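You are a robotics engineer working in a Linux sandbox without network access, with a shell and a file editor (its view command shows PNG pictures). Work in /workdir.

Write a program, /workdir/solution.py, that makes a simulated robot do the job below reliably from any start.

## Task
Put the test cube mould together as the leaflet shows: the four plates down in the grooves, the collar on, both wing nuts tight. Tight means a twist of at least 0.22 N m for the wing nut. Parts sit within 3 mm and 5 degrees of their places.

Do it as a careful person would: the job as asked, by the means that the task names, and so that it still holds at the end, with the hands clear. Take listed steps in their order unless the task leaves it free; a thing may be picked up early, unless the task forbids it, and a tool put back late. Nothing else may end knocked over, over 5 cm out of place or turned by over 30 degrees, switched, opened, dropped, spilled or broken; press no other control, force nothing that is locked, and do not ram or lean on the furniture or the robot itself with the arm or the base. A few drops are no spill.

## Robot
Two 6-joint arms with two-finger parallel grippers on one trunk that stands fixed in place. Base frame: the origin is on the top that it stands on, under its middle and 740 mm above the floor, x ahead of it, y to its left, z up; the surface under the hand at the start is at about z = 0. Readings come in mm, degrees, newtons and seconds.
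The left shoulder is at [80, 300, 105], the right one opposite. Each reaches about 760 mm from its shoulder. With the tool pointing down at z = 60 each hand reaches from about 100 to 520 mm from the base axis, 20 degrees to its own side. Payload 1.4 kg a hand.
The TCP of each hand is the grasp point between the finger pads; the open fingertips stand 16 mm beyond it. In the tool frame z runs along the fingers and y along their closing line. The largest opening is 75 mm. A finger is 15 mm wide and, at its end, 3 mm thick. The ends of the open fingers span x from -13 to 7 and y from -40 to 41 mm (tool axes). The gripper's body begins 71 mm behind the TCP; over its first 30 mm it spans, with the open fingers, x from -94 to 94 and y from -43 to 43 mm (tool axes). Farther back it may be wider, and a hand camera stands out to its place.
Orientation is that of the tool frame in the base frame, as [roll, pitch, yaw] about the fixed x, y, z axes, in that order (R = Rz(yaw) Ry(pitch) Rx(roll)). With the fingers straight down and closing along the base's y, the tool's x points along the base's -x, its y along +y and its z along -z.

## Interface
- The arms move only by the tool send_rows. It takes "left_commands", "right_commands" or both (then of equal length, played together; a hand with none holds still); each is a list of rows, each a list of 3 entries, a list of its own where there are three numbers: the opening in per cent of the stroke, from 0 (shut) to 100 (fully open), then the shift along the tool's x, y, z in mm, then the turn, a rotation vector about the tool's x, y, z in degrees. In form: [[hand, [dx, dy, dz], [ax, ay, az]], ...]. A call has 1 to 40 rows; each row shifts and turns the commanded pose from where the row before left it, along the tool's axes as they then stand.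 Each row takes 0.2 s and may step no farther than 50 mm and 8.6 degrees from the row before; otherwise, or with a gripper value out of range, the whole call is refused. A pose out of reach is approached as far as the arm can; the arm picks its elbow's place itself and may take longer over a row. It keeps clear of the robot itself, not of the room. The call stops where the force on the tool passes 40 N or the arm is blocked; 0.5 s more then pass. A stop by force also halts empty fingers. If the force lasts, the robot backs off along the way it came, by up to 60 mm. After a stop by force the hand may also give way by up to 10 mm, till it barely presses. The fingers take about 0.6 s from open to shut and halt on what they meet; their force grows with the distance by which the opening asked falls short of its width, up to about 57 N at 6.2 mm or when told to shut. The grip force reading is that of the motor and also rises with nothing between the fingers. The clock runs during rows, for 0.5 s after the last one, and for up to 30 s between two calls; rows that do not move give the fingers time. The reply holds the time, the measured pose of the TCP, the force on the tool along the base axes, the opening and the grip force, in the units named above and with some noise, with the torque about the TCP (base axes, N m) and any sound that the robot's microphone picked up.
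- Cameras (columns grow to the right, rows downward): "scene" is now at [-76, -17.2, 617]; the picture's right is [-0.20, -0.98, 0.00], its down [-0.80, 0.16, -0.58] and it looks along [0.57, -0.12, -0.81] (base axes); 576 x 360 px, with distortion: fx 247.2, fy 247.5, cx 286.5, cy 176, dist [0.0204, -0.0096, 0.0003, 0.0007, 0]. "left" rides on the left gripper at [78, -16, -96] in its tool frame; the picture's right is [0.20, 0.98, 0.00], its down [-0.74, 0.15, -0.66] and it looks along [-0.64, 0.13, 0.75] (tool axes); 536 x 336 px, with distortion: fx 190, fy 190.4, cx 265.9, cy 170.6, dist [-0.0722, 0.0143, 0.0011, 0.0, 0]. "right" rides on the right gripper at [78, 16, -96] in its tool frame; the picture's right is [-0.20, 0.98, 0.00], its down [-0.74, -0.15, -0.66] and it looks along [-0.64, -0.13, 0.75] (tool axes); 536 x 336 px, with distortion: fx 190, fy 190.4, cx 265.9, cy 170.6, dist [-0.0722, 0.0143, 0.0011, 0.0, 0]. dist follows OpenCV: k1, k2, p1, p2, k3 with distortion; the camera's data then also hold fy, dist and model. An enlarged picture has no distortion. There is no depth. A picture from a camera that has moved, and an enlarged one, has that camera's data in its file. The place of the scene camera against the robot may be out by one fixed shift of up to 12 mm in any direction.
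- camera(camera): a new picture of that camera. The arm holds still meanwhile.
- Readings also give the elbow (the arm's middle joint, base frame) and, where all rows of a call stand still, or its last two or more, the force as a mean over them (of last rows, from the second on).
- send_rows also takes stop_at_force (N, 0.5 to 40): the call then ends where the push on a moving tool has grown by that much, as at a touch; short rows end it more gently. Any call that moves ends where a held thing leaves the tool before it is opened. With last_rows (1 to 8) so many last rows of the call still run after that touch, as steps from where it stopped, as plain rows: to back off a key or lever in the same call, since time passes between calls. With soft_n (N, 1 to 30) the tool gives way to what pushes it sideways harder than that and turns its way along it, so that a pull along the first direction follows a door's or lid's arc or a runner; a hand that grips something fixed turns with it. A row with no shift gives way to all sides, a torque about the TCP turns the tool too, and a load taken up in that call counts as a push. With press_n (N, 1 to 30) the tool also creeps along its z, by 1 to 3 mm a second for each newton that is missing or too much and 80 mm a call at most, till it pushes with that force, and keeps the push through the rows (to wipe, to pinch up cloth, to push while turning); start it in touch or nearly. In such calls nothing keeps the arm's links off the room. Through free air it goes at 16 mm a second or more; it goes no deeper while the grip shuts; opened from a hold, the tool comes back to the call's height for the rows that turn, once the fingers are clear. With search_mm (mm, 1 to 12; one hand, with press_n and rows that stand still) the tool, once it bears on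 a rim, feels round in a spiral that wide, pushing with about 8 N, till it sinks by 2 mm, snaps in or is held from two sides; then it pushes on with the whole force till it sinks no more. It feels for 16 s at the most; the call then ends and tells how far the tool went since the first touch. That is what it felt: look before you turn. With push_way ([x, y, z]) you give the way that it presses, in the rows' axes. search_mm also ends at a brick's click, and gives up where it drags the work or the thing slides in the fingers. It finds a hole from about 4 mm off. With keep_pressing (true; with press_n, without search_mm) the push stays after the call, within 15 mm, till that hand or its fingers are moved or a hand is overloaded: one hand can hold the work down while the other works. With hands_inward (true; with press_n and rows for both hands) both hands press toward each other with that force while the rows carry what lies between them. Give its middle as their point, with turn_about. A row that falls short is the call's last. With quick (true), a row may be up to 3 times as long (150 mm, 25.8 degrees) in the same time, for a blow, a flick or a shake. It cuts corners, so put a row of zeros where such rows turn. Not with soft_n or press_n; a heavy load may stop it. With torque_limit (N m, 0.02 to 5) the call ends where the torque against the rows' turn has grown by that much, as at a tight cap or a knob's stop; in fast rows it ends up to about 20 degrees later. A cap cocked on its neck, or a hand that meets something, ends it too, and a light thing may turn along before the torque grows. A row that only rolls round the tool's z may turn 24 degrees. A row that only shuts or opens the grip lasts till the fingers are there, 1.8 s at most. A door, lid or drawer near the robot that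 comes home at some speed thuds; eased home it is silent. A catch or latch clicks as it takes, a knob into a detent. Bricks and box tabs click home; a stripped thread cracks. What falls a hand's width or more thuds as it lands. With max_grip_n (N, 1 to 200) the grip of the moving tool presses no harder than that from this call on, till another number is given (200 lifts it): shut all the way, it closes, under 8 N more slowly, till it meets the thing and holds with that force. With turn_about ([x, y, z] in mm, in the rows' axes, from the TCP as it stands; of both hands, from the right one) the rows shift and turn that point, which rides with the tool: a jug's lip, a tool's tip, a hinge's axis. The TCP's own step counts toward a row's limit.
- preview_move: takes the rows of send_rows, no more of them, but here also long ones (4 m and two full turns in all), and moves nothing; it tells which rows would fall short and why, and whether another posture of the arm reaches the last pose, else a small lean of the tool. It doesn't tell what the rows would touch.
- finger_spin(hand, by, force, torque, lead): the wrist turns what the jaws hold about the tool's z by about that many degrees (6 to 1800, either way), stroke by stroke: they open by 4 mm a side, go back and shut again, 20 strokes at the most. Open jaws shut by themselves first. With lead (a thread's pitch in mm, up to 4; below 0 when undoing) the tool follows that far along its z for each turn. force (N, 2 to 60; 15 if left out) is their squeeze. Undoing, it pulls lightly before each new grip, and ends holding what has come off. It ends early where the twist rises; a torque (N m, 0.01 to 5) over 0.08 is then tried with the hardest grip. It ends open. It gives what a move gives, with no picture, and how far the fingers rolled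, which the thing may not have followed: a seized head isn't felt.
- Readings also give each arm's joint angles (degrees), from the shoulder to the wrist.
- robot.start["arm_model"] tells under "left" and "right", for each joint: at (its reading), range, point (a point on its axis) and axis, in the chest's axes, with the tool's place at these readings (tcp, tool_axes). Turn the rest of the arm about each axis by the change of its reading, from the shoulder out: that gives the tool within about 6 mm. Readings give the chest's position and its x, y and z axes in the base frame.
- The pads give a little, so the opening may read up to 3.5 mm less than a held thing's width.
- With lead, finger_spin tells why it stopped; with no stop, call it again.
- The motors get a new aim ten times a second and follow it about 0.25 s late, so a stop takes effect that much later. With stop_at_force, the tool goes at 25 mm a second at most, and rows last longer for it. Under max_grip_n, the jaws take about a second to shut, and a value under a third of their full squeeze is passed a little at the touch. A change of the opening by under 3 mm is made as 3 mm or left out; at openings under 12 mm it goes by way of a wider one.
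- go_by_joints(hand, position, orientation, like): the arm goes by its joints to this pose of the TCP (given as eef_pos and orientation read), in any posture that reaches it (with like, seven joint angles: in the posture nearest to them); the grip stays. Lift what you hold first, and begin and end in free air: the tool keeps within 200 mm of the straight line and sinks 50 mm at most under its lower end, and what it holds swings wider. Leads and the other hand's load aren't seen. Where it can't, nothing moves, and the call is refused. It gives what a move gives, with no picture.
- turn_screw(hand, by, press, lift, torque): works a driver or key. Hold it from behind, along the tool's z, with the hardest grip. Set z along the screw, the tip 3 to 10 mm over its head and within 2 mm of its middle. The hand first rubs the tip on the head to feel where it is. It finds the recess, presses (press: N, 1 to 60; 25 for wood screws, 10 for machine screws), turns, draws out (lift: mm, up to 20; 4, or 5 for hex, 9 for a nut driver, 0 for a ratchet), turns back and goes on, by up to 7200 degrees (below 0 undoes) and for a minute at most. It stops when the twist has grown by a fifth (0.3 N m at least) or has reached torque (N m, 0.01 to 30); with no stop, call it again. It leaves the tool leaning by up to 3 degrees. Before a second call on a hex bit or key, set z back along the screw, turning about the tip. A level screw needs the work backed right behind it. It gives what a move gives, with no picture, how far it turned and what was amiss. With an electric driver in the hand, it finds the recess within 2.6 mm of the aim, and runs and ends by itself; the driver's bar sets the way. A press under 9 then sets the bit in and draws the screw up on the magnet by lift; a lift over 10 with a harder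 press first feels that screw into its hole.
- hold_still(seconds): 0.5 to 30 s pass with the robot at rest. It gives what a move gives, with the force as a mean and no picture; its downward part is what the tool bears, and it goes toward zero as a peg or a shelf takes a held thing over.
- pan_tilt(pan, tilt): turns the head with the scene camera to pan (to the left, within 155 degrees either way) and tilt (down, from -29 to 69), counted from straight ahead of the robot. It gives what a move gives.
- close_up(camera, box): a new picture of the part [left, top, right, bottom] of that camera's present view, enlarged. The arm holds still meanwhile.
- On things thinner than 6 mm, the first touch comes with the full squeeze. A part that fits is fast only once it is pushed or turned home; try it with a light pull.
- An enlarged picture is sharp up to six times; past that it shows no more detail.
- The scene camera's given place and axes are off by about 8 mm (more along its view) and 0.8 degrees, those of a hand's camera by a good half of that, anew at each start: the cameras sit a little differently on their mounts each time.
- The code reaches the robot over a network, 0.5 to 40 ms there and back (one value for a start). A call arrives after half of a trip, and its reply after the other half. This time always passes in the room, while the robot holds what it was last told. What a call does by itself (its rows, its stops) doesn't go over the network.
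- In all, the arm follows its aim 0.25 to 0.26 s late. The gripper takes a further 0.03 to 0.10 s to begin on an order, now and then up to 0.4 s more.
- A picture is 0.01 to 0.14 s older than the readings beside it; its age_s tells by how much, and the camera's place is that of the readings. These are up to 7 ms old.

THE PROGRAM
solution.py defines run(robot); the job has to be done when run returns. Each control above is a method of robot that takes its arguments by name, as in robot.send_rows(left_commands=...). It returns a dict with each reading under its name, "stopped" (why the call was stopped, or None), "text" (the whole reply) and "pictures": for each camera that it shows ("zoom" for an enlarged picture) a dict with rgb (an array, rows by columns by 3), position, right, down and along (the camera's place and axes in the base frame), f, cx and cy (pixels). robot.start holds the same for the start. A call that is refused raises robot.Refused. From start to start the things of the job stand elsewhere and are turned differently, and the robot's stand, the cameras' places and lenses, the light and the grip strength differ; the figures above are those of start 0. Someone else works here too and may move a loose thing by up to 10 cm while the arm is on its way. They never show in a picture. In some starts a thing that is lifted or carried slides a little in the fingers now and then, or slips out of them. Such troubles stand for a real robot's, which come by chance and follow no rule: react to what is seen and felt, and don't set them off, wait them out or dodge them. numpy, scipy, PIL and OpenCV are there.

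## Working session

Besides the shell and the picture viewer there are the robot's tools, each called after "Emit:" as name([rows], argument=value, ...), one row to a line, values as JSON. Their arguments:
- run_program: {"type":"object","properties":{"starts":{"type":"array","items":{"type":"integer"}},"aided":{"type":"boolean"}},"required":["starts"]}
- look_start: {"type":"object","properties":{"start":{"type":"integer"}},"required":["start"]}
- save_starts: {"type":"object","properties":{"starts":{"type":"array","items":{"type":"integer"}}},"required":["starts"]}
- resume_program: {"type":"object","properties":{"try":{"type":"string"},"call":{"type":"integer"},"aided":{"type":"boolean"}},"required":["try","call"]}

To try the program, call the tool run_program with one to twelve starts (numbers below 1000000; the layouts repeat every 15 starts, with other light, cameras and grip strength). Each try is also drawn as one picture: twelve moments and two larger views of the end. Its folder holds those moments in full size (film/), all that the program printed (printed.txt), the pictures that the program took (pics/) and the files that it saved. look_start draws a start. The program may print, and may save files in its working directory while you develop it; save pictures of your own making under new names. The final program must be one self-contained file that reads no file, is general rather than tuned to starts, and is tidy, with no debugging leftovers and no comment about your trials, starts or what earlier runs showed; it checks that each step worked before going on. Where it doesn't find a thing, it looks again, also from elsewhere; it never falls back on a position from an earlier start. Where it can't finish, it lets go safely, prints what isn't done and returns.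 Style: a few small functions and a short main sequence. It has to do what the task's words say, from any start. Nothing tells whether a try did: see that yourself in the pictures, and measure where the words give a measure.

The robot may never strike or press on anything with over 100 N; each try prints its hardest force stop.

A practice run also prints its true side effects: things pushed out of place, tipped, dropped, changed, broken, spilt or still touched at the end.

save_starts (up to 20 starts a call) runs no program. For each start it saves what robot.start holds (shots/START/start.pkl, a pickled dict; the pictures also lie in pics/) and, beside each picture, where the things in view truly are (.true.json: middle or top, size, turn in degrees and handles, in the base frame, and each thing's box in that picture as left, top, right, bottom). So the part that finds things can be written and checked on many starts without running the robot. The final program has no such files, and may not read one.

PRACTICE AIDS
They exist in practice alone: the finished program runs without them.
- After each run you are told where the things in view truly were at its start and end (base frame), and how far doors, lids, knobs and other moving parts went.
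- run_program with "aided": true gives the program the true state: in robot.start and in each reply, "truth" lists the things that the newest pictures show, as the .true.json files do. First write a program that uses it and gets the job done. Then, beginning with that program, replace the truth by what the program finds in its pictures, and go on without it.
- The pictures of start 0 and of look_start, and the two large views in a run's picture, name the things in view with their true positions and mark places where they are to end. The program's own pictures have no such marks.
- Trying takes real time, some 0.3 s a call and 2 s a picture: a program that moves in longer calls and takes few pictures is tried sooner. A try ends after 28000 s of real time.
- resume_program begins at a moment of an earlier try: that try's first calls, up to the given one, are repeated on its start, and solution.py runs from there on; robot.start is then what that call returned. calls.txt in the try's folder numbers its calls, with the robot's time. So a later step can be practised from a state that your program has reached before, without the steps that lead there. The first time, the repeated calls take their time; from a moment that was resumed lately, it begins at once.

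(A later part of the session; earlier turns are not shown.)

```bash
cd /workdir && cat src/p6_space.py
```

```text
# ---------------------------------------------------------------- keeping clear

def box(low, high, T=np.eye(4), radius=0):
    """An obstacle: the pose that leads into its frame, its half sizes, and the radius by which it is rounded."""
    low, high = np.array(low, float), np.array(high, float)
    return np.float32(inv(T @ pose((low + high) / 2))), np.float32((high - low) / 2), radius


def boxes_of(shape, T):
    return [box(s.min((0, 1)), s.max((0, 1)), T) for s in shape.solids]


def post(height, radius, T=np.eye(4)):
    return box((0, 0, 0), (0, 0, height), T, radius)


def arm_boxes(arm):
    frames = arm.frames()
    hand = boxes_of(hand_shape(round(arm.width)), frames[6]) + [box(b[:3], b[:3], frames[6], b[3]) for b in hand_balls(arm.hand, 0)[:5]]
    return hand + [post(264, 62, frames[1]), box((0, 0, 10), (245, 0, 60), frames[2], 45), box((0, 0, -74), (70, 0, 0), frames[3], 40)]


def leaflet_boxes(T):
    """Its sloping front, its inside, and the wall behind it."""
    return [box((-210, 0, 0), (210, 30, 305), T @ shift(y=-96) @ turn(x=-29.5), 8), box((-210, 0, 0), (210, 96, 170), T, 8),
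            box((-2000, 100, -100), (2000, 900, 1500), T)]


PEDESTALS = {hand: post(105, 56, shift(60, 300 * side)) for hand, side in MIRROR.items()}
FEET = [box((20, y - 105, 0), (100, y + 105, 6)) for y in (-300, 300)]
MAST = [post(25, 55), post(640, 32, turn(y=-10)), box((-130, -20, 590), (-60, 20, 640), radius=50)]
OTHER = dict(zip(MIRROR, reversed(MIRROR)))


def balls(points, radius):
    return np.c_[points, np.full(len(points), radius)]


ARM_BALLS = {1: balls(grid([0], [0], [90, 150, 210, 264]), 50), 2: balls(grid([40, 95, 150, 200, 245], [0], [50]), 45),
             3: balls([(0, 0, -40), (40, 0, -74), (74, 0, -74)], 37)}


@lru_cache(None)
def hand_balls(hand, opening):
    """Balls (x, y, z, radius) in the tool frame that stand for the gripper and its camera."""
    parts = [balls([(85, -16 * MIRROR[hand], -105)], 31), balls([(45, 0, -130), (0, 0, -135)], 24),
             balls(grid([-44], [0], [-130, -170]), 38), balls(grid([-66, -22], [-22, 22], [-98]), 28)]
    for z, back, out, radius in ((14.5, -5, 1.5, 1.6), (7, -12, 2.4, 2.2), (-2, -20, 3.3, 2.9), (-12, -29, 4.3, 3.6),
                                 (-23, -39, 7, 5.5), (-36, -54, 10, 7.5), (-58, -94, 14, 11)):
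        parts.append(balls(grid(np.linspace(back + radius, 7 - radius, 3 + (z < 0)), np.array([-1, 1]) * (opening / 2 + out), [z]), radius))
    return np.concatenate(parts)


def held_balls(shape, hold):
    cells = np.unique(np.round(shape.points / 10), axis=0, return_index=True)[1]
    return balls(apply(hold, shape.points[cells]), 2)


def distances(points, obstacles):
    """How far each point is from each obstacle, with the obstacles along the last axis."""
    into, half, radius = (np.float32(column) for column in zip(*obstacles))
    x, y, z = (np.abs(points @ into[:, k, :3].T + into[:, k, 3]) - half[:, k] for k in range(3))
    outside = np.sqrt(np.maximum(x, 0)**2 + np.maximum(y, 0)**2 + np.maximum(z, 0)**2)
    return outside + np.minimum(np.maximum(np.maximum(x, y), z), 0) - radius


def distance(points, *obstacles):
    return distances(points, obstacles).min(-1)


def clearances(arm, q, tool_balls, obstacles, body=(), enough=30):
    """For each posture: how far the fingers keep from the bench, the arm from that and the obstacles, and the arm from the robot's body."""
    frames, count = arm.frames(q), len(tool_balls)
    groups = [(frames[6], tool_balls)] + [(frames[j], b) for j, b in ARM_BALLS.items()]
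    points, radii = np.float32(np.concatenate([apply(T, b[:, :3]) for T, b in groups], 1)), np.concatenate([b[:, 3] for _, b in groups])
    hand, centres = points[:, :count], points[:, :count].mean(1, keepdims=True)
    sizes = (norm(hand - centres, axis=2) + radii[:count]).max(1, keepdims=True)

    def from_all(boxes, hand_only=()):
        gaps, boxes = (distance(points[:, count:], *boxes) - radii[count:]).min(1, initial=enough), boxes + list(hand_only)
        near = distances(centres[:, 0], boxes) < sizes + enough
        for k in np.flatnonzero(near.any(0)):
            gaps[near[:, k]] = np.minimum(gaps[near[:, k]], (distance(hand[near[:, k]], boxes[k]) - radii[:count]).min(1))
        return gaps

    upper_arm = (distance(apply(inv(frames[1]), hand), post(264, 48)) - radii[:count]).min(1)
    wrist = (inv(frames[0]) @ frames[4])[:, 0, 3] - 30  # over the shoulder's own axis, a pose would not tell the posture
    own = np.min([from_all(MAST + [PEDESTALS[OTHER[arm.hand]], *body], [PEDESTALS[arm.hand]]), upper_arm, wrist], 0)
    heights = points[..., 2] - radii
    return heights[:, radii < 12].min(1), np.minimum(from_all(obstacles + FEET), heights[:, radii >= 12].min(1)), own


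def raised(arm, T, height):
    """The posture with the tool higher up than T, leaning outward no more than it has to; None if there is none."""
    T = shift(z=height) @ T
    outward = np.arctan2(T[1, 3] - 300 * MIRROR[arm.hand], T[0, 3] - 60)
    leans = [np.r_[0, 0, 0, np.sin(outward) * a, -np.cos(outward) * a, 0] for a in range(0, 70, 3)]
    postures = arm.solve(np.array([nudge(T, lean, T[:3, 3]) for lean in leans]))
    good = np.flatnonzero(arm.slack(postures) > 1.5)
    return postures[good[0]] if len(good) else None


def route(arm, goal, gaps, chance):
    """Postures that lead the arm to the goal by straight joint moves; gaps gives the clearance of postures.

    The way keeps as wide a margin as it can, but for its ends, from which it draws away, and for going straight up or down there.
    """
    ends = np.array([arm.posture(), goal])
    lifts = [(q, end) for end in (0, 1) for height in (0, 15, 35, 60, 100, 150, 220)
             for q in [raised(arm, arm.tool(ends[end]), height) if height else ends[end]] if q is not None]
    around, columns = (np.array(column) for column in zip(*lifts))
    tips, at_ends = arm.tool(ends)[:, :3, 3], gaps(ends)
    last = list(columns).index(1)

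    def free(q, rate):
        away = norm(arm.tool(q)[:, None, :3, 3] - tips, axis=2)
        return gaps(q) >= np.minimum((at_ends - 2.5 + rate * away).min(1), margin)

    for count, rate, margin in ((0, .3, 28), (150, .3, 28), (150, .1, 28), (300, .1, 20), (500, .03, 14), (800, .03, 9)):
        a, b = around[chance.integers(len(around), size=(2, count))]
        extra = a + (b - a) * chance.random((count, 1)) + chance.normal(size=(count, 6)) * chance.uniform(3, 40, (count, 1))
        extra = extra[arm.slack(extra) > 1]
        nodes = np.concatenate([around, extra[free(extra, rate)] if len(extra) else extra])
        lengths = norm((nodes[:, None] - nodes) * (7, 7, 6, 4, 3, 2), axis=2) + 40
        checked = set()
        for _ in range(400):
            total, before = dijkstra(lengths, indices=last, return_predecessors=True)
            if total[0] > 1e8:
                break
            path = [0]
            while path[-1] != last:
                path.append(before[path[-1]])
            for i, j in zip(path, path[1:]):
                upright = max(i, j) < len(around) and columns[i] == columns[j]
                if (i, j) not in checked and not free(np.linspace(nodes[i], nodes[j], int(lengths[i, j] / 8)), 0 if upright else rate).all():
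                    lengths[i, j] = lengths[j, i] = 1e9
                    break
                checked.add((i, j))
            else:
                return list(nodes[path[1:]])
    raise Trouble(f'the {arm.hand} arm finds no free way')
```

```bash
cd /workdir && cat src/p7_bench.py
```

```text
# ---------------------------------------------------------------- the bench: looking and getting about

def lookout(swing, way=1):
    """A high posture in which the hand camera looks straight down."""
    return np.array([swing, -15, 85, 80, 90 - 33 * way, 103 * way], float)


PARKED = lookout(-35)
LOOKOUTS = [lookout(-27), lookout(35), lookout(27, -1), lookout(-85), lookout(-30, -1), lookout(80, -1), lookout(-140), lookout(-90, -1)]


def notches(view, T, others):
    """How much more the top of a side looks notched toward its +y than toward its -y."""
    points = apply(T, [(x + dx, y, 49.8) for x in GROOVES for y in (3, -3) for dx in (-7, 0, 7)])
    pixels = view.project(points)
    shows = (view.frames(pixels) & unhidden(points, view.T[:3, 3], view.own + others)).reshape(4, 6).all(1)
    tones = view.sample(view.tone, pixels[None]).reshape(4, 2, 3, 3)
    contrast = norm(tones[:, :, 1] - tones[:, :, ::2].mean(2), axis=2)
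    return (contrast[:, 0] - contrast[:, 1]).clip(-.4, .4)[shows].sum()


def same_way(T, before):
    """The pose of a thing whose ends look alike, turned round if that is more as it was before."""
    return T if T[:2, 0] @ before[:2, 0] > 0 else T @ HALF_TURN


class Bench:
    """The arms, the things whose places are known, and those that are still to be found."""

    def __init__(self, robot):
        self.robot, self.arms = robot, [Arm(robot, hand) for hand in MIRROR]
        self.things, self.lost = [], [Thing(kind) for kind in KINDS for _ in range(kind.count)]
        self.mould, self.estimate, self.wood = self.lost[0], Estimate(), {}
        self.chance, self.ground = np.random.default_rng(0), None
        self.mishaps = Trouble, robot.Refused, ValueError  # the last is that of a fit or a search with nothing to go on
        self.built = [('metal', POSTS, np.eye(4))]  # the colour, shape and seat of all that stands on the base
        for arm in self.arms:
            self.estimate.reset(arm, np.diag(arm.UNCERTAINTY**2))

    def all(self, kind):
        return [thing for thing in self.things if thing.kind is kind]

    def other(self, arm):
        return self.arms[arm is self.arms[0]]

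    def add(self, thing, spread, against=None):
        self.drop(thing)
        self.things.append(thing)
        self.estimate.reset(thing, spread, against)

    def drop(self, thing):
        self.things, self.lost = ([t for t in group if t is not thing] for group in (self.things, self.lost))

    def lose(self, thing):
        self.drop(thing)
        self.lost.append(thing)
        thing.place = None

    def build_in(self, thing, seat):
        """Counts a part as belonging to the mould from now on."""
        self.drop(thing)
        self.built.append((thing.kind.colour, thing.shape, seat))
        self.mould.shape = joined([(self.mould.shape, np.eye(4)), (thing.shape, seat)])

    def obstacles(self, *without):
        things = [thing for thing in self.things if thing not in without]
        return [b for t in things for b in (leaflet_boxes(t.T) if t.kind is LEAFLET else boxes_of(t.shape, t.T))]

    def gaps(self, arm):
        """A function that gives the clearance of the arm and of what it holds, for postures."""
        obstacles, body = self.obstacles(), arm_boxes(self.other(arm))
        tool_balls = hand_balls(arm.hand, round(arm.width))
        if arm.held:
            tool_balls = np.r_[tool_balls, held_balls(arm.held.shape, arm.hold)]

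        def gaps(q):
            found = np.min(clearances(arm, q, tool_balls, obstacles, body), 0)
            if arm.held and arm.held.kind is NUT:  # it is not carried over the open mould
                return np.minimum(found, distance(apply(arm.tool(q), [TOUCH])[:, 0], box((-82, -25, 0), (82, 25, 2000), self.mould.T)))
            return found

        return gaps

    def travel(self, arm, goal):
        arm.swing(route(arm, goal, self.gaps(arm), self.chance))

    def park(self, arm):
        if np.abs(arm.posture() - PARKED).max() > 12:
            self.travel(arm, PARKED)

    def view(self, arm, points=None, margin=0):
        self.estimate.fade(arm)
        return arm.view(arm.shapes() + self.other(arm).shapes() + [(TRUNK, np.eye(4))], points, margin)

    def coloured(self, *colours):
        """The (shape, pose) pairs of the known things and of the mould's parts that have one of these colours."""
        parts = [(t.kind.colour, t.shape, t.T) for t in self.things] + [(c, shape, self.mould.T @ seat) for c, shape, seat in self.built]
        return [(shape, T) for colour, shape, T in parts if colour in colours]

    def cover(self, arm, but):
        """What may hide a thing, other than the robot."""
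        held = [(arm.held.shape, arm.tool() @ arm.hold)] if arm.held and arm.held is not but else []
        return held + [(thing.shape, thing.T) for thing in self.things if thing is not but]

    def match(self, arm, thing, view, hints=(), least=.3):
        """The fit of a thing in the view; None if it is not there."""
        guesses = [thing.T] + [thing.T @ thing.kind.twin] * (not thing.sure)
        fit = best_fit(view, thing.shape, self.cover(arm, thing), guesses, self.estimate.expect(arm, thing)[1], hints)
        return fit if fit.score > least and fit.surprise < 45 else None

    def learn(self, arm, thing, view, fit):
        thing.T, thing.sure = fit.guess, True
        self.estimate.absorb(arm, thing, fit)
        if thing.kind is SIDE:
            thing.evidence += notches(view, fit.T, self.cover(arm, thing))
            if thing.evidence < 0:
                thing.T, thing.evidence = thing.T @ HALF_TURN, -thing.evidence

    def look(self, arm, thing, hint=None, least=.3):
        """Measures a thing in a close-up. Tells whether it is there."""
        margin = 8 + 3 * np.sqrt(np.diag(self.estimate.expect(arm, thing)[1])[:3].max())
        view = self.view(arm, apply(thing.T if hint is None else hint, thing.shape.points), min(margin, 25))
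        fit = self.match(arm, thing, view, [] if hint is None else [hint], least)
        if fit:
            self.learn(arm, thing, view, fit)
        return bool(fit)

    def check(self, arm, thing):
        """Measures a thing anew, and gives up the move if it is not as it was."""
        before = thing.T
        if not self.look(arm, thing):
            self.estimate.reset(thing, thing.resting(6, 4 + 6 * thing.kind.wobble), thing)
            self.estimate.loosen(arm)
            if not self.look(arm, thing, least=.5):
                self.lose(thing)
                raise Trouble(f'the {thing.kind.name} is not where it was')
        if norm(rotvec(inv(before) @ thing.T)) > 60:
            raise Trouble(f'the {thing.kind.name} stands another way round')

    @staticmethod
    def in_sight(view, shape, T, others=()):
        """The share of a shape's edges that lie in the picture and that neither the robot nor the others hide."""
        facing = shape.visible(apply(inv(T), view.T[:3, 3]))
        return len(seen_edges(view, shape, T, list(others))) / max(len(facing), 1)

    def colours(self, arm, view):
        tone = wood_tone(view)
        self.wood[arm] = self.wood.get(arm, (5, .5, .1)) if tone is None else tone
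        return colours(view, self.wood[arm])

    def candidates(self, arm, view, kind, centre, reach):
        """The poses in which the colours of the view suggest a thing of this kind, the likeliest first."""
        found = kind.pattern.spot(view, self.colours(arm, view)[kind.pattern.colour], centre, reach)
        return [T for _, T in sorted(found, key=lambda f: -f[0]) if self.in_sight(view, kind.shape, T) > .35]

    def is_taken(self, arm, kind, T):
        """Whether a thing at this pose would be one that is known already, or out of all reach."""
        at = apply(T, kind.shape.middle)
        for thing in self.things:
            leeway = 2 * np.sqrt(np.diag(self.estimate.expect(arm, thing)[1])[:2].max())
            if thing.kind is kind and norm(at - thing.middle) < 25 + leeway:
                return True
            if distance(at, *boxes_of(thing.shape, thing.T)) < 3:
                return True
        return norm((at[0] - 60, abs(at[1]) - 300)) > (900 if kind is LEAFLET else 700)

    def examine(self, arm, thing, T):
        """Takes a close look whether a lost thing is at about this pose, and if so counts it among the known ones."""
        before, thing.sure, thing.evidence = thing.T, thing is self.mould, 0
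        thing.T = same_way(T, before) if thing.sure else T
        self.estimate.reset(thing, thing.resting(12, 4 + 3 * thing.kind.wobble))
        view = self.view(arm, apply(T, thing.shape.corners), 25)
        fit = self.match(arm, thing, view)
        convincing = fit and fit.score - fit.surprise * thing.kind.wobble / 400 > (.72 if thing.kind is LEAFLET else .5)
        if not convincing or self.is_taken(arm, thing.kind, fit.T) or self.in_sight(view, thing.shape, fit.T, self.cover(arm, thing)) < .35:
            thing.T = before
            return
        self.add(thing, thing.resting(60, 30))
        self.learn(arm, thing, view, fit)

    def scan(self, arm):
        """Looks from where the arm stands at the big things that are known, then for those that are lost."""
        view = self.view(arm)
        for thing in self.all(BASE) + self.all(COLLAR):
            if self.in_sight(view, thing.shape, thing.T) > .5:
                for T in self.candidates(arm, view, thing.kind, thing.middle, 100)[:1]:
                    self.look(arm, thing, same_way(T, thing.T), .5)
        for kind in (BASE, COLLAR, RACK, SIDE, NUT, LEAFLET):
            if any(thing.kind is kind for thing in self.lost):
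                spots = [T for T in self.candidates(arm, view, kind, view.T[:3, 3], 620) if not self.is_taken(arm, kind, T)]
                for T in spots[:4]:
                    wanted = [thing for thing in self.lost if thing.kind is kind]
                    if wanted and not self.is_taken(arm, kind, T):
                        self.examine(arm, wanted[0], T)

    def survey(self):
        """Gets the arms ready and scans from one lookout after the other till all the things are found."""
        for arm in self.arms:
            arm.swing([np.r_[arm.posture()[0], PARKED[1:4], arm.posture()[4:]], LOOKOUTS[0]])
            if not any(arm.find_fingers() for _ in range(3)):
                raise Trouble(f'the {arm.hand} camera does not make out its fingers')
            arm.grip(0)
        for count, (arm, q) in enumerate((arm, q + turned * np.eye(6)[0]) for turned in (0, 20) for q in LOOKOUTS for arm in self.arms):
            if (self.lost or count < 4) and self.visit(arm, q):
                self.scan(arm)
        self.lost = [thing for thing in self.lost if thing.kind is not LEAFLET]
        if self.lost:
            raise Trouble('not found: ' + ', '.join(thing.kind.name for thing in self.lost))
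        rack, = self.all(RACK)
        rack.shape = RACK_BODY
        for plate in (Thing(PLATE, rack.T @ slot) for slot in RACK_SLOTS):
            self.add(plate, plate.resting(3, 2))
        self.ground = Delaunay([(60, -300), (60, 300)] + [thing.middle[:2] for thing in self.things])

    def is_open(self, arm, postures):
        return np.min(clearances(arm, postures, hand_balls(arm.hand, 0), self.obstacles(), enough=60), 0) > 40

    def visit(self, arm, q):
        """Takes the arm to a lookout, unless that is too near to something."""
        if not self.is_open(arm, q[None])[0]:
            return False
        self.park(self.other(arm))
        self.travel(arm, q)
        return True


# ---------------------------------------------------------------- finding a part that has fallen or been moved

def face(bench, points, away, before):
    """Takes an arm to where its camera has a good view of the points, from another side than before. Gives the arm, or None."""
    centre, options = points.mean(0), []
    for arm in bench.arms:
        postures = bench.chance.uniform(LOW + 7, HIGH - 7, (40000, 6))
        postures[:, 0] = np.degrees(np.arctan2(300 - centre[1] * MIRROR[arm.hand], centre[0] - 60)) + postures[:, 0] / 3
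        eyes = arm.eye(q=postures)
        X, ways = apply(inv(eyes), [centre])[:, 0], unit(eyes[:, :3, 3] - centre)
        good = (np.abs(X - X[:, 2:] * (0, -.4, 0) - (0, 0, away)) < away * np.array((.6, .2, .3))).all(1) & (ways[:, 2] > .7)
        good = np.flatnonzero(good & (arm.slack(postures) > 3))[:200]
        for k in good[bench.is_open(arm, postures[good])] if len(good) else ():
            shows = unhidden(points, eyes[k, :3, 3], bench.cover(arm, None) + [(hand_shape(round(arm.width)), arm.tool(postures[k]))]).mean()
            fresh = min([.5] + [norm(ways[k] - way) for way in before])
            effort = norm(postures[k] - arm.posture()) / 600 + bool(arm.held)
            options.append((2 * shows + 3 * fresh + ways[k, 2] * (1 if before else 3) - effort, arm, postures[k], ways[k]))
    if options:
        _, arm, q, way = max(options, key=lambda option: option[0])
        before.append(way)
        bench.visit(arm, q)
        return arm


def landmark(bench, point):
    """The mould or the rack, whichever is nearer."""
    return min(bench.all(BASE) + bench.all(RACK), key=lambda thing: norm(thing.middle - point))


def anchored_view(bench, arm, anchor, points=None):
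    """A view whose pose has just been put right by a look at a known thing, if that is in sight."""
    if bench.in_sight(bench.view(arm), anchor.shape, anchor.T) > .6:
        bench.estimate.loosen(arm)
        bench.look(arm, anchor, least=.45)
    return bench.view(arm, points)


def likeness(bench, arm, view, kind):
    """How much each pixel looks like a lost part of this kind, from -1 to 1, and where a known thing would look so too."""
    like = 2 * bench.colours(arm, view)[kind.colour] - 1
    taken, dark = view.blind | view.cover(bench.coloured(kind.colour, 'paper'), 3), view.cover([(BASE.shape, bench.mould.T)], 2)
    if kind.colour == 'metal' and (dark & ~taken).any():
        brighter = view.tone[..., 0] - np.percentile(view.tone[dark & ~taken, 0], 35)
        like = np.where(dark, np.minimum(like, (4 * brighter - 1.2).clip(-.3, 1)), like)
    return np.float32(like), taken


def traces(bench, arm, kind, anchor):
    """For each patch in the arm's view that could be a lost part: the points at different heights that it may show."""
    view = anchored_view(bench, arm, anchor)
    like, taken = likeness(bench, arm, view, kind)
    mask = cv2.morphologyEx(np.uint8((like > 0) & ~taken), cv2.MORPH_CLOSE, np.ones((3, 3)))
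    _, _, stats, centres = cv2.connectedComponentsWithStats(mask)
    rays = [view.beneath(centre, np.array((12, 5, 12, 25, 45, 65, 88))) for centre in centres[1:]]
    return [ray for ray, area in zip(rays, stats[1:, 4]) if 1.5 < area * (norm(ray[0] - view.T[:3, 3]) / view.f)**2 / kind.length < 150]


def inspect(bench, thing, centres):
    """Looks from three sides whether a lost part lies at one of the centres, and if so counts it among the known things."""
    radius, testimonies, before, anchor = .55 * thing.kind.length + 10, [], [], landmark(bench, centres[0])
    for _ in range(3):
        arm = face(bench, centres[0] + level(arc(0, 0, radius / 2), 0), 190 + radius, before)
        if not arm:
            return
        view = anchored_view(bench, arm, anchor, (centres[:, None] + level(arc(0, 0, radius + 10), 0)).reshape(-1, 3))
        testimonies.append((Testimony(view, *likeness(bench, arm, view, thing.kind), bench.cover(arm, thing)), inv(anchor.T) @ view.T))
    for testimony, against in testimonies:
        testimony.view.T = anchor.T @ against
    merit, fit = Inquest([testimony for testimony, _ in testimonies], thing.shape, bench.cover(arm, thing), centres).verdict(thing.kind.twin)
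    if merit > .37:
        thing.T, thing.sure, thing.evidence = fit.T, thing.kind is not PLATE, 0
        bench.add(thing, spread_of((1.5, 1.5, 1, 1, 1, 2)) * (1 + thing.kind.wobble) / fit.score, anchor)


def hunt(bench, thing):
    """Looks for a lost thing, first around where it was and then from the nearest lookouts."""
    place, before, tried = thing.middle * (1, 1, 0), [], []
    lookouts = sorted(((arm, q + bench.chance.uniform(-6, 6) * np.eye(6)[0]) for arm in bench.arms for q in LOOKOUTS),
                      key=lambda stop: norm(apply(stop[0].eye(q=stop[1]), (0, -60, 450))[:2] - place[:2]))
    for k in range(9):
        arm = face(bench, place + level(arc(0, 0, 60), 20), 300, before) if k < 3 else bench.visit(*lookouts[k - 3]) and lookouts[k - 3][0]
        if arm and thing is bench.mould:
            bench.scan(arm)
        elif arm:
            found = [centres for centres in traces(bench, arm, thing.kind, landmark(bench, place)) if norm(centres[0] - place) < 170 + 40 * k]
            found = [centres for centres in found if sum(norm(centres[0] - at) < 25 for at in tried) <= k // 3]
            for centres in sorted(found, key=lambda centres: norm(centres[0] - place))[:2]:
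                if thing in bench.lost:
                    tried.append(centres[0])
                    inspect(bench, thing, centres)
        if thing not in bench.lost:
            return
    raise Trouble(f'the {thing.kind.name} is not found')
```

```bash
cd /workdir && sed -n 1,290p src/p8_handling.py
```

```text
# ---------------------------------------------------------------- taking, setting down, handing over, shoving

HOVER = 14  # the room that a hand or a part keeps before it goes down


def posture_costs(arm, tools, opening, obstacles, lift):
    """How awkward it is to have the tool at each of these poses, and lift higher; infinite where it cannot be."""
    low, high = arm.solve(tools), arm.solve(drawn_back(tools, lift))
    slack = np.minimum(arm.slack(low), arm.slack(high))
    costs, good = np.full(len(tools), np.inf), (slack > .5) & (np.abs(tools[:, 2, 1]) < .88)
    if good.any():
        parked = [post(264, 62, links(OTHER[arm.hand], PARKED)[1])]
        found = clearances(arm, np.r_[low[good], high[good]], hand_balls(arm.hand, opening), obstacles, parked, 20)
        floor, things, own = np.reshape(found, (3, 2, -1)).min(1)
        gaps = np.minimum(things, (own + 6) / 2.8)  # the robot's own idea of its body is known only roughly
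        costs[good] = np.where((gaps > 0) & (floor > -3), np.maximum(7 - slack[good], 0)**2 / 8 + np.maximum(9 - gaps, 0)**2 / 14, np.inf)
    return costs


def hold_costs(bench, thing, where, lift=None):
    """The cost of holding the thing at each of these poses, for each arm and grasp."""
    obstacles, lift = bench.obstacles(thing), thing.kind.depth + HOVER if lift is None else lift
    return np.array([g.cost / 2 + posture_costs(arm, where @ g.T, g.opening, obstacles, lift) for arm, g in product(bench.arms, thing.kind.grasps)])


def spots(bench, thing, turns, count):
    """Poses on the bench, clear of all else and well within its top: the thing is tilted as in one of the turns, and faces anywhere."""
    places = bench.chance.uniform(bench.ground.min_bound, bench.ground.max_bound, (20 * count, 2))
    places = level(places[bench.ground.find_simplex(places) >= 0], 0)
    found = poses(places, facing_anywhere(bench.chance, len(places)) * Rotation.from_matrix(bench.chance.choice(turns, len(places))[:, :3, :3]))
    found[:, 2, 3] = np.maximum(-thing.shape.lowest(found), 0)
    points = np.float32(apply(found, thing.shape.sample(60)))
    for obstacle in bench.obstacles(thing) + [post(105, 150, shift(x, y)) for x, y in ((60, -300), (0, 0), (60, 300))]:
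        free = distance(points, obstacle).min(1) > 25
        found, points = found[free], points[free]
    return found[:count]


def settled(thing, T):
    """The pose in which a thing comes to rest on the bench when it is let go at T."""
    T = levelled(T, T[:3, 3])
    if thing.kind is NUT:  # on its side it is apt to tip onto its wings
        T = T @ turn(x=23 * T[2, 1])
    T[2, 3] = max(T[2, 3] - thing.shape.lowest(T), 0)
    return T


def reach(bench, arm, T):
    q = arm.solve(T)
    if arm.slack(q) < -.5:
        raise Trouble(f'the {arm.hand} arm cannot reach that far')
    bench.travel(arm, q)


def take_bearings(bench, arm, thing):
    """Measures a thing anew; where the mould hides much of it, the mould instead."""
    mould, eye = bench.mould, arm.eye()[:3, 3]
    edges = apply(thing.T, thing.shape.points[thing.shape.visible(apply(inv(thing.T), eye))])
    bench.check(arm, thing if thing is mould or unhidden(edges, eye, [(mould.shape, mould.T)]).mean() > .65 else mould)


def approach(bench, arm, thing, hover, ahead, higher):
    """Brings the tool over a thing; hover gives the tool's pose from the thing's.

    On the way it looks from higher up and farther ahead, where the camera sees the near end of a long part.
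    """
    T = hover(thing.level)
    views = [raised(arm, pose(share * ahead * unit(T[:3, 0] * (1, 1, 0))) @ T, higher) for share in (1, .6, 0)]
    gaps = bench.gaps(arm)
    for q in [q for q in views if q is not None and gaps(q[None])[0] > 12][:1]:
        bench.travel(arm, q)
        take_bearings(bench, arm, thing)
    reach(bench, arm, hover(thing.level))
    take_bearings(bench, arm, thing)


def back_off(arm, opening, by):
    arm.grip(opening)
    arm.withdraw(drawn_back(arm.tool(), by))


def touch_down(arm, T, firmness=7):
    """Lowers the tool by small steps from a little over a pose, till it bears on something with so many N. Gives its last aim."""
    unloaded = arm.force[2]
    for aim in (shift(z=height) @ T for height in np.arange(2.5, -9, -1.5)):
        free, lag = arm.line(aim), -arm.miss(aim)[2]
        if not free or lag > 5 or arm.force[2] - unloaded > firmness + 6 * (lag < .7):
            break
    return aim


def roll_level(arm):
    """With the open fingers on the bench around a nut that has rolled: presses its raised wing down till both are level."""
    low, opening = arm.tool(), arm.opening
    for width, height in ((opening, 20), (29, 9.8), (opening, 4)):
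        arm.grip(width)
        arm.settle(shift(z=height) @ low, .8, 3)
    touch_down(arm, low)


def take_hold(arm, grasp, T, depth, floor=-99, rolled=False):
    """Goes down and shuts the fingers on a part at T, on its floor if that is near. Tells whether they have it as they should."""
    goal = T @ grasp.T
    spare = hand_shape(grasp.opening).lowest(goal) - floor
    short = shift(z=max(6 - spare, 0)) @ goal
    arm.settle(drawn_back(goal, depth + 4), 1.2, 3)
    unloaded = arm.force[2]
    caught = arm.line(short, stop_at_force=22) and norm(arm.miss(short)[:3]) < 7
    if caught:
        if arm.force[2] - unloaded < 7:
            arm.settle(short, 1, 2)
            if spare < 6:
                touch_down(arm, shift(z=-spare) @ goal)
        if rolled:
            roll_level(arm)
        arm.grip(0)
        caught = not arm.stopped and -5 < arm.width - grasp.width < 1.5
    if not caught:
        back_off(arm, grasp.opening, depth + HOVER)
    return caught


def take(bench, arm, thing, grasp):
    kind = thing.kind
    thing.tries[arm, grasp] += 1
    arm.grip(grasp.opening)
    approach(bench, arm, thing, lambda T: drawn_back(T @ grasp.T, kind.depth + HOVER), max(kind.length / 2 - 60, 0), 50)
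    if not take_hold(arm, grasp, thing.level, kind.depth, thing.shape.lowest(thing.T), kind is NUT and .15 < abs(thing.T[2, 0]) < .5):
        bench.lose(thing)
        raise Trouble(f'the {kind.name} was not caught')
    bench.drop(thing)
    off = difference(inv(arm.tool()) @ thing.level, inv(grasp.T), TOUCH)
    arm.held, arm.grasp, arm.hold = thing, grasp, nudge(inv(grasp.T), off * (1, 0, 1, 0, 1, 0), TOUCH)


def pick(bench, arm, thing, grasp):
    bench.park(bench.other(arm))
    take(bench, arm, thing, grasp)
    arm.withdraw(drawn_back(arm.tool(), thing.kind.depth + HOVER))
    look_at_held(bench, arm, roll=norm(rotvec(inv(thing.T) @ thing.level)) * (thing.kind is NUT))


def look_at_held(bench, arm, margin=12, roll=0):
    """Measures how the part sits in the fingers, where it may have stayed, slid down or been knocked. Gives the view."""
    kind, loose = arm.held.kind, 1 + arm.held.kind.wobble
    view = bench.view(arm, apply(arm.tool() @ arm.hold, kind.shape.points), margin)
    tool = arm.tool()
    still = spread_of((.5, .3, .5, .3 * loose, .6 * loose, .4 * loose), tool) + spread_of((0, 0, 0, 0, 0, roll), tool @ arm.hold)
    slid = still + spread_of((.8, 0, .8, 0, 2 * loose, 0), tool) + spread_along((drawn_back(tool, 5) - tool)[:3, 3])
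    knocked = still + spread_of((4, .4, 4, .4 * loose, 5 * loose, .6 * loose), tool)
    fits = [best_fit(view, kind.shape, bench.cover(arm, arm.held), [tool @ arm.hold], spread) for spread in (still, slid, knocked)]
    fit = fits[np.argmax([fit.score - doubt(fit.surprise) - odds * loose for fit, odds in zip(fits, (0, .035, .1))])]
    if fit.score < .3:
        raise Trouble(f'the {kind.name} does not show in the fingers')
    arm.hold = inv(tool) @ fit.T
    return view


def release(bench, arm, T, against=None):
    """Lets go of the part, which should then rest at T, lifts the hand off it and looks at it."""
    thing, arm.held = arm.held, None
    thing.T = T
    bench.add(thing, thing.resting(1.5, 1 + thing.kind.wobble), against)
    back_off(arm, arm.grasp.opening, thing.kind.depth + HOVER)
    if T[2, 2] > .9:
        bench.check(arm, thing)
    else:
        bench.lose(thing)


def carrying(arm, T):
    """The tool's poses that bring the held part to one pose or many, or a little over them if the fingers would meet the bench."""
    tools = T @ inv(arm.hold)
    tools[..., 2, 3] += np.clip(-hand_shape(arm.grasp.opening).lowest(tools), 0, 8)
    return tools


def set_down(bench, arm, T):
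    bench.park(bench.other(arm))
    reach(bench, arm, shift(z=arm.held.kind.depth + HOVER) @ carrying(arm, T))
    look_at_held(bench, arm)
    arm.settle(shift(z=6) @ carrying(arm, T), 1, 3)
    touch_down(arm, carrying(arm, T), 5)
    arm.line(shift(z=1) @ arm.tool())
    release(bench, arm, settled(arm.held, T))


def put_away(bench, arm):
    """Sets the held part down at the nearest handy spot, in any way in which it will rest."""
    thing = arm.held
    rests = spots(bench, thing, np.r_[thing.kind.rests, [levelled(thing.T, thing.middle)]], 1500)
    costs = posture_costs(arm, carrying(arm, rests), arm.grasp.opening, bench.obstacles(), thing.kind.depth + HOVER)
    if np.isinf(costs).all():
        raise Trouble(f'no place found to set the {thing.kind.name} down')
    set_down(bench, arm, rests[(costs + norm(rests[:, :2, 3] - arm.tool()[:2, 3], axis=1) / 100).argmin()])


def hand_over(bench, giver, T, grasp):
    """Holds the part out at T, for the other hand to take with this grasp."""
    thing, taker = giver.held, bench.other(giver)
    bench.park(taker)
    reach(bench, giver, T @ inv(giver.hold))
    look_at_held(bench, giver)
    thing.T = giver.tool() @ giver.hold
    bench.add(thing, spread_of((2, 2, 2, 1, 1, 1)))
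    try:
        take(bench, taker, thing, grasp)
    finally:
        bench.drop(thing)
        giver.hold = inv(giver.tool()) @ thing.T
    giver.held = None
    giver.grip(giver.grasp.opening)
    giver.withdraw(giver.tool() @ shift(z=-50))
    look_at_held(bench, taker)


def shoves(bench, thing, count=24000):
    """Ways to slide a part with shut fingers: poses of the tool just behind one of its walls, and shifts in which it meets nothing."""
    chance, fingers = bench.chance, hand_balls('left', 0)
    ways, tilts = facing_anywhere(chance, count).apply((1, 0, 0)), Rotation.from_euler('y', chance.uniform(180, 225, (count, 1)), degrees=True)
    tips = thing.middle + ways * chance.uniform(-1, 1, (count, 1)) * min(thing.kind.length / 2 + 15, 90)
    tools = poses(tips, facing_anywhere(chance, count) * tilts * facing_anywhere(chance, count)) @ pose(-TOUCH)
    tools[:, 2, 3] += thing.shape.lowest(thing.T) + 3 - hand_shape(0).lowest(tools)
    clear, meeting = (np.min([(distance(np.float32(apply(tools, fingers[:, :3]) + ahead * ways[:, None]), solid) - fingers[:, 3]).min(1)
                              for solid in boxes_of(thing.shape, thing.T)], 0) for ahead in (0, 10))
    tools, ways = (a[(clear > 4) & (meeting < 0)] for a in (tools, ways))
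    moves, points = ways * chance.uniform(40, 160, (len(ways), 1)), apply(thing.T, thing.shape.sample(40))
    swept = np.float32(points + np.linspace(0, 1, 12)[:, None, None, None] * moves[:, None])
    free = bench.ground.find_simplex(thing.middle[:2] + moves[:, :2]) >= 0
    for obstacle in bench.obstacles(thing) + FEET + MAST + list(PEDESTALS.values()):
        gap = distance(points, obstacle).min()
        if gap < 170:
            free[free] = distance(swept[:, free], obstacle).min((0, 2)) > min(gap - 1, 8)
    return tools[free], moves[free]


def best_shove(bench, thing, onward):
    """The arm, the tool's pose and the shift that best bring a part to where it can be taken; onward is the cost from each hold on."""
    (tools, moves), obstacles = shoves(bench, thing), bench.obstacles(thing)
    costs = np.array([sum(posture_costs(arm, shifts(share * moves) @ tools, 0, obstacles, 35) for share in (0, .5, 1)) for arm in bench.arms])
    good = np.argsort(costs.min(0))[:200]
    afterwards = (hold_costs(bench, thing, shifts(.7 * moves[good]) @ thing.level) + onward[:, None]).min(0)
    costs = costs[:, good] / 2 + np.minimum(afterwards + norm(moves[good], axis=1) / 60, 2 * SHOVE)
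    if np.isinf(costs).all():
        bench.lose(thing)
        raise Trouble(f'no way found to move the {thing.kind.name}')
    hand, k = np.unravel_index(costs.argmin(), costs.shape)
    return bench.arms[hand], tools[good[k]], moves[good[k]]


def shove(bench, thing, onward):
    """Slides a part that cannot be taken where it lies, with the fingertips just over the bench."""
    arm, start, move = best_shove(bench, thing, onward)
    behind = inv(thing.level) @ start
    bench.park(bench.other(arm))
    arm.grip(0)
    approach(bench, arm, thing, lambda T: shift(z=35) @ T @ behind, 0, 50)
    start = thing.level @ behind
    arm.settle(shift(z=25) @ start, 1, 3)
    thing.T = pose(.7 * move) @ thing.T
    bench.lose(thing)
    if arm.line(shift(z=4) @ start, stop_at_force=22):
        touch_down(arm, shift(z=-3) @ start)
        arm.line(shift(z=3) @ arm.tool())
        arm.line(pose(move) @ arm.tool(), 3, stop_at_force=25)
    arm.withdraw(shift(z=40) @ arm.tool())


def recover(bench):
    """After a move that went wrong: opens a hand that has lost its part, and lifts the empty hands clear."""
    for arm in bench.arms:
        with suppress(*bench.mishaps):
            if arm.slipped:
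                thing, arm.slipped = arm.slipped, None
                thing.T = arm.tool() @ arm.hold
                bench.lose(thing)
                arm.grip(arm.grasp.opening)
            higher = raised(arm, arm.tool(), 70)
            if higher is not None and not arm.held and arm.tool()[2, 3] < 160:
                bench.travel(arm, higher)


# ---------------------------------------------------------------- putting a part in its place

SWAY = 1.8  # how far a part is swayed to find its way in


class Fitting:
    """How the parts of one kind go onto the mould.
```

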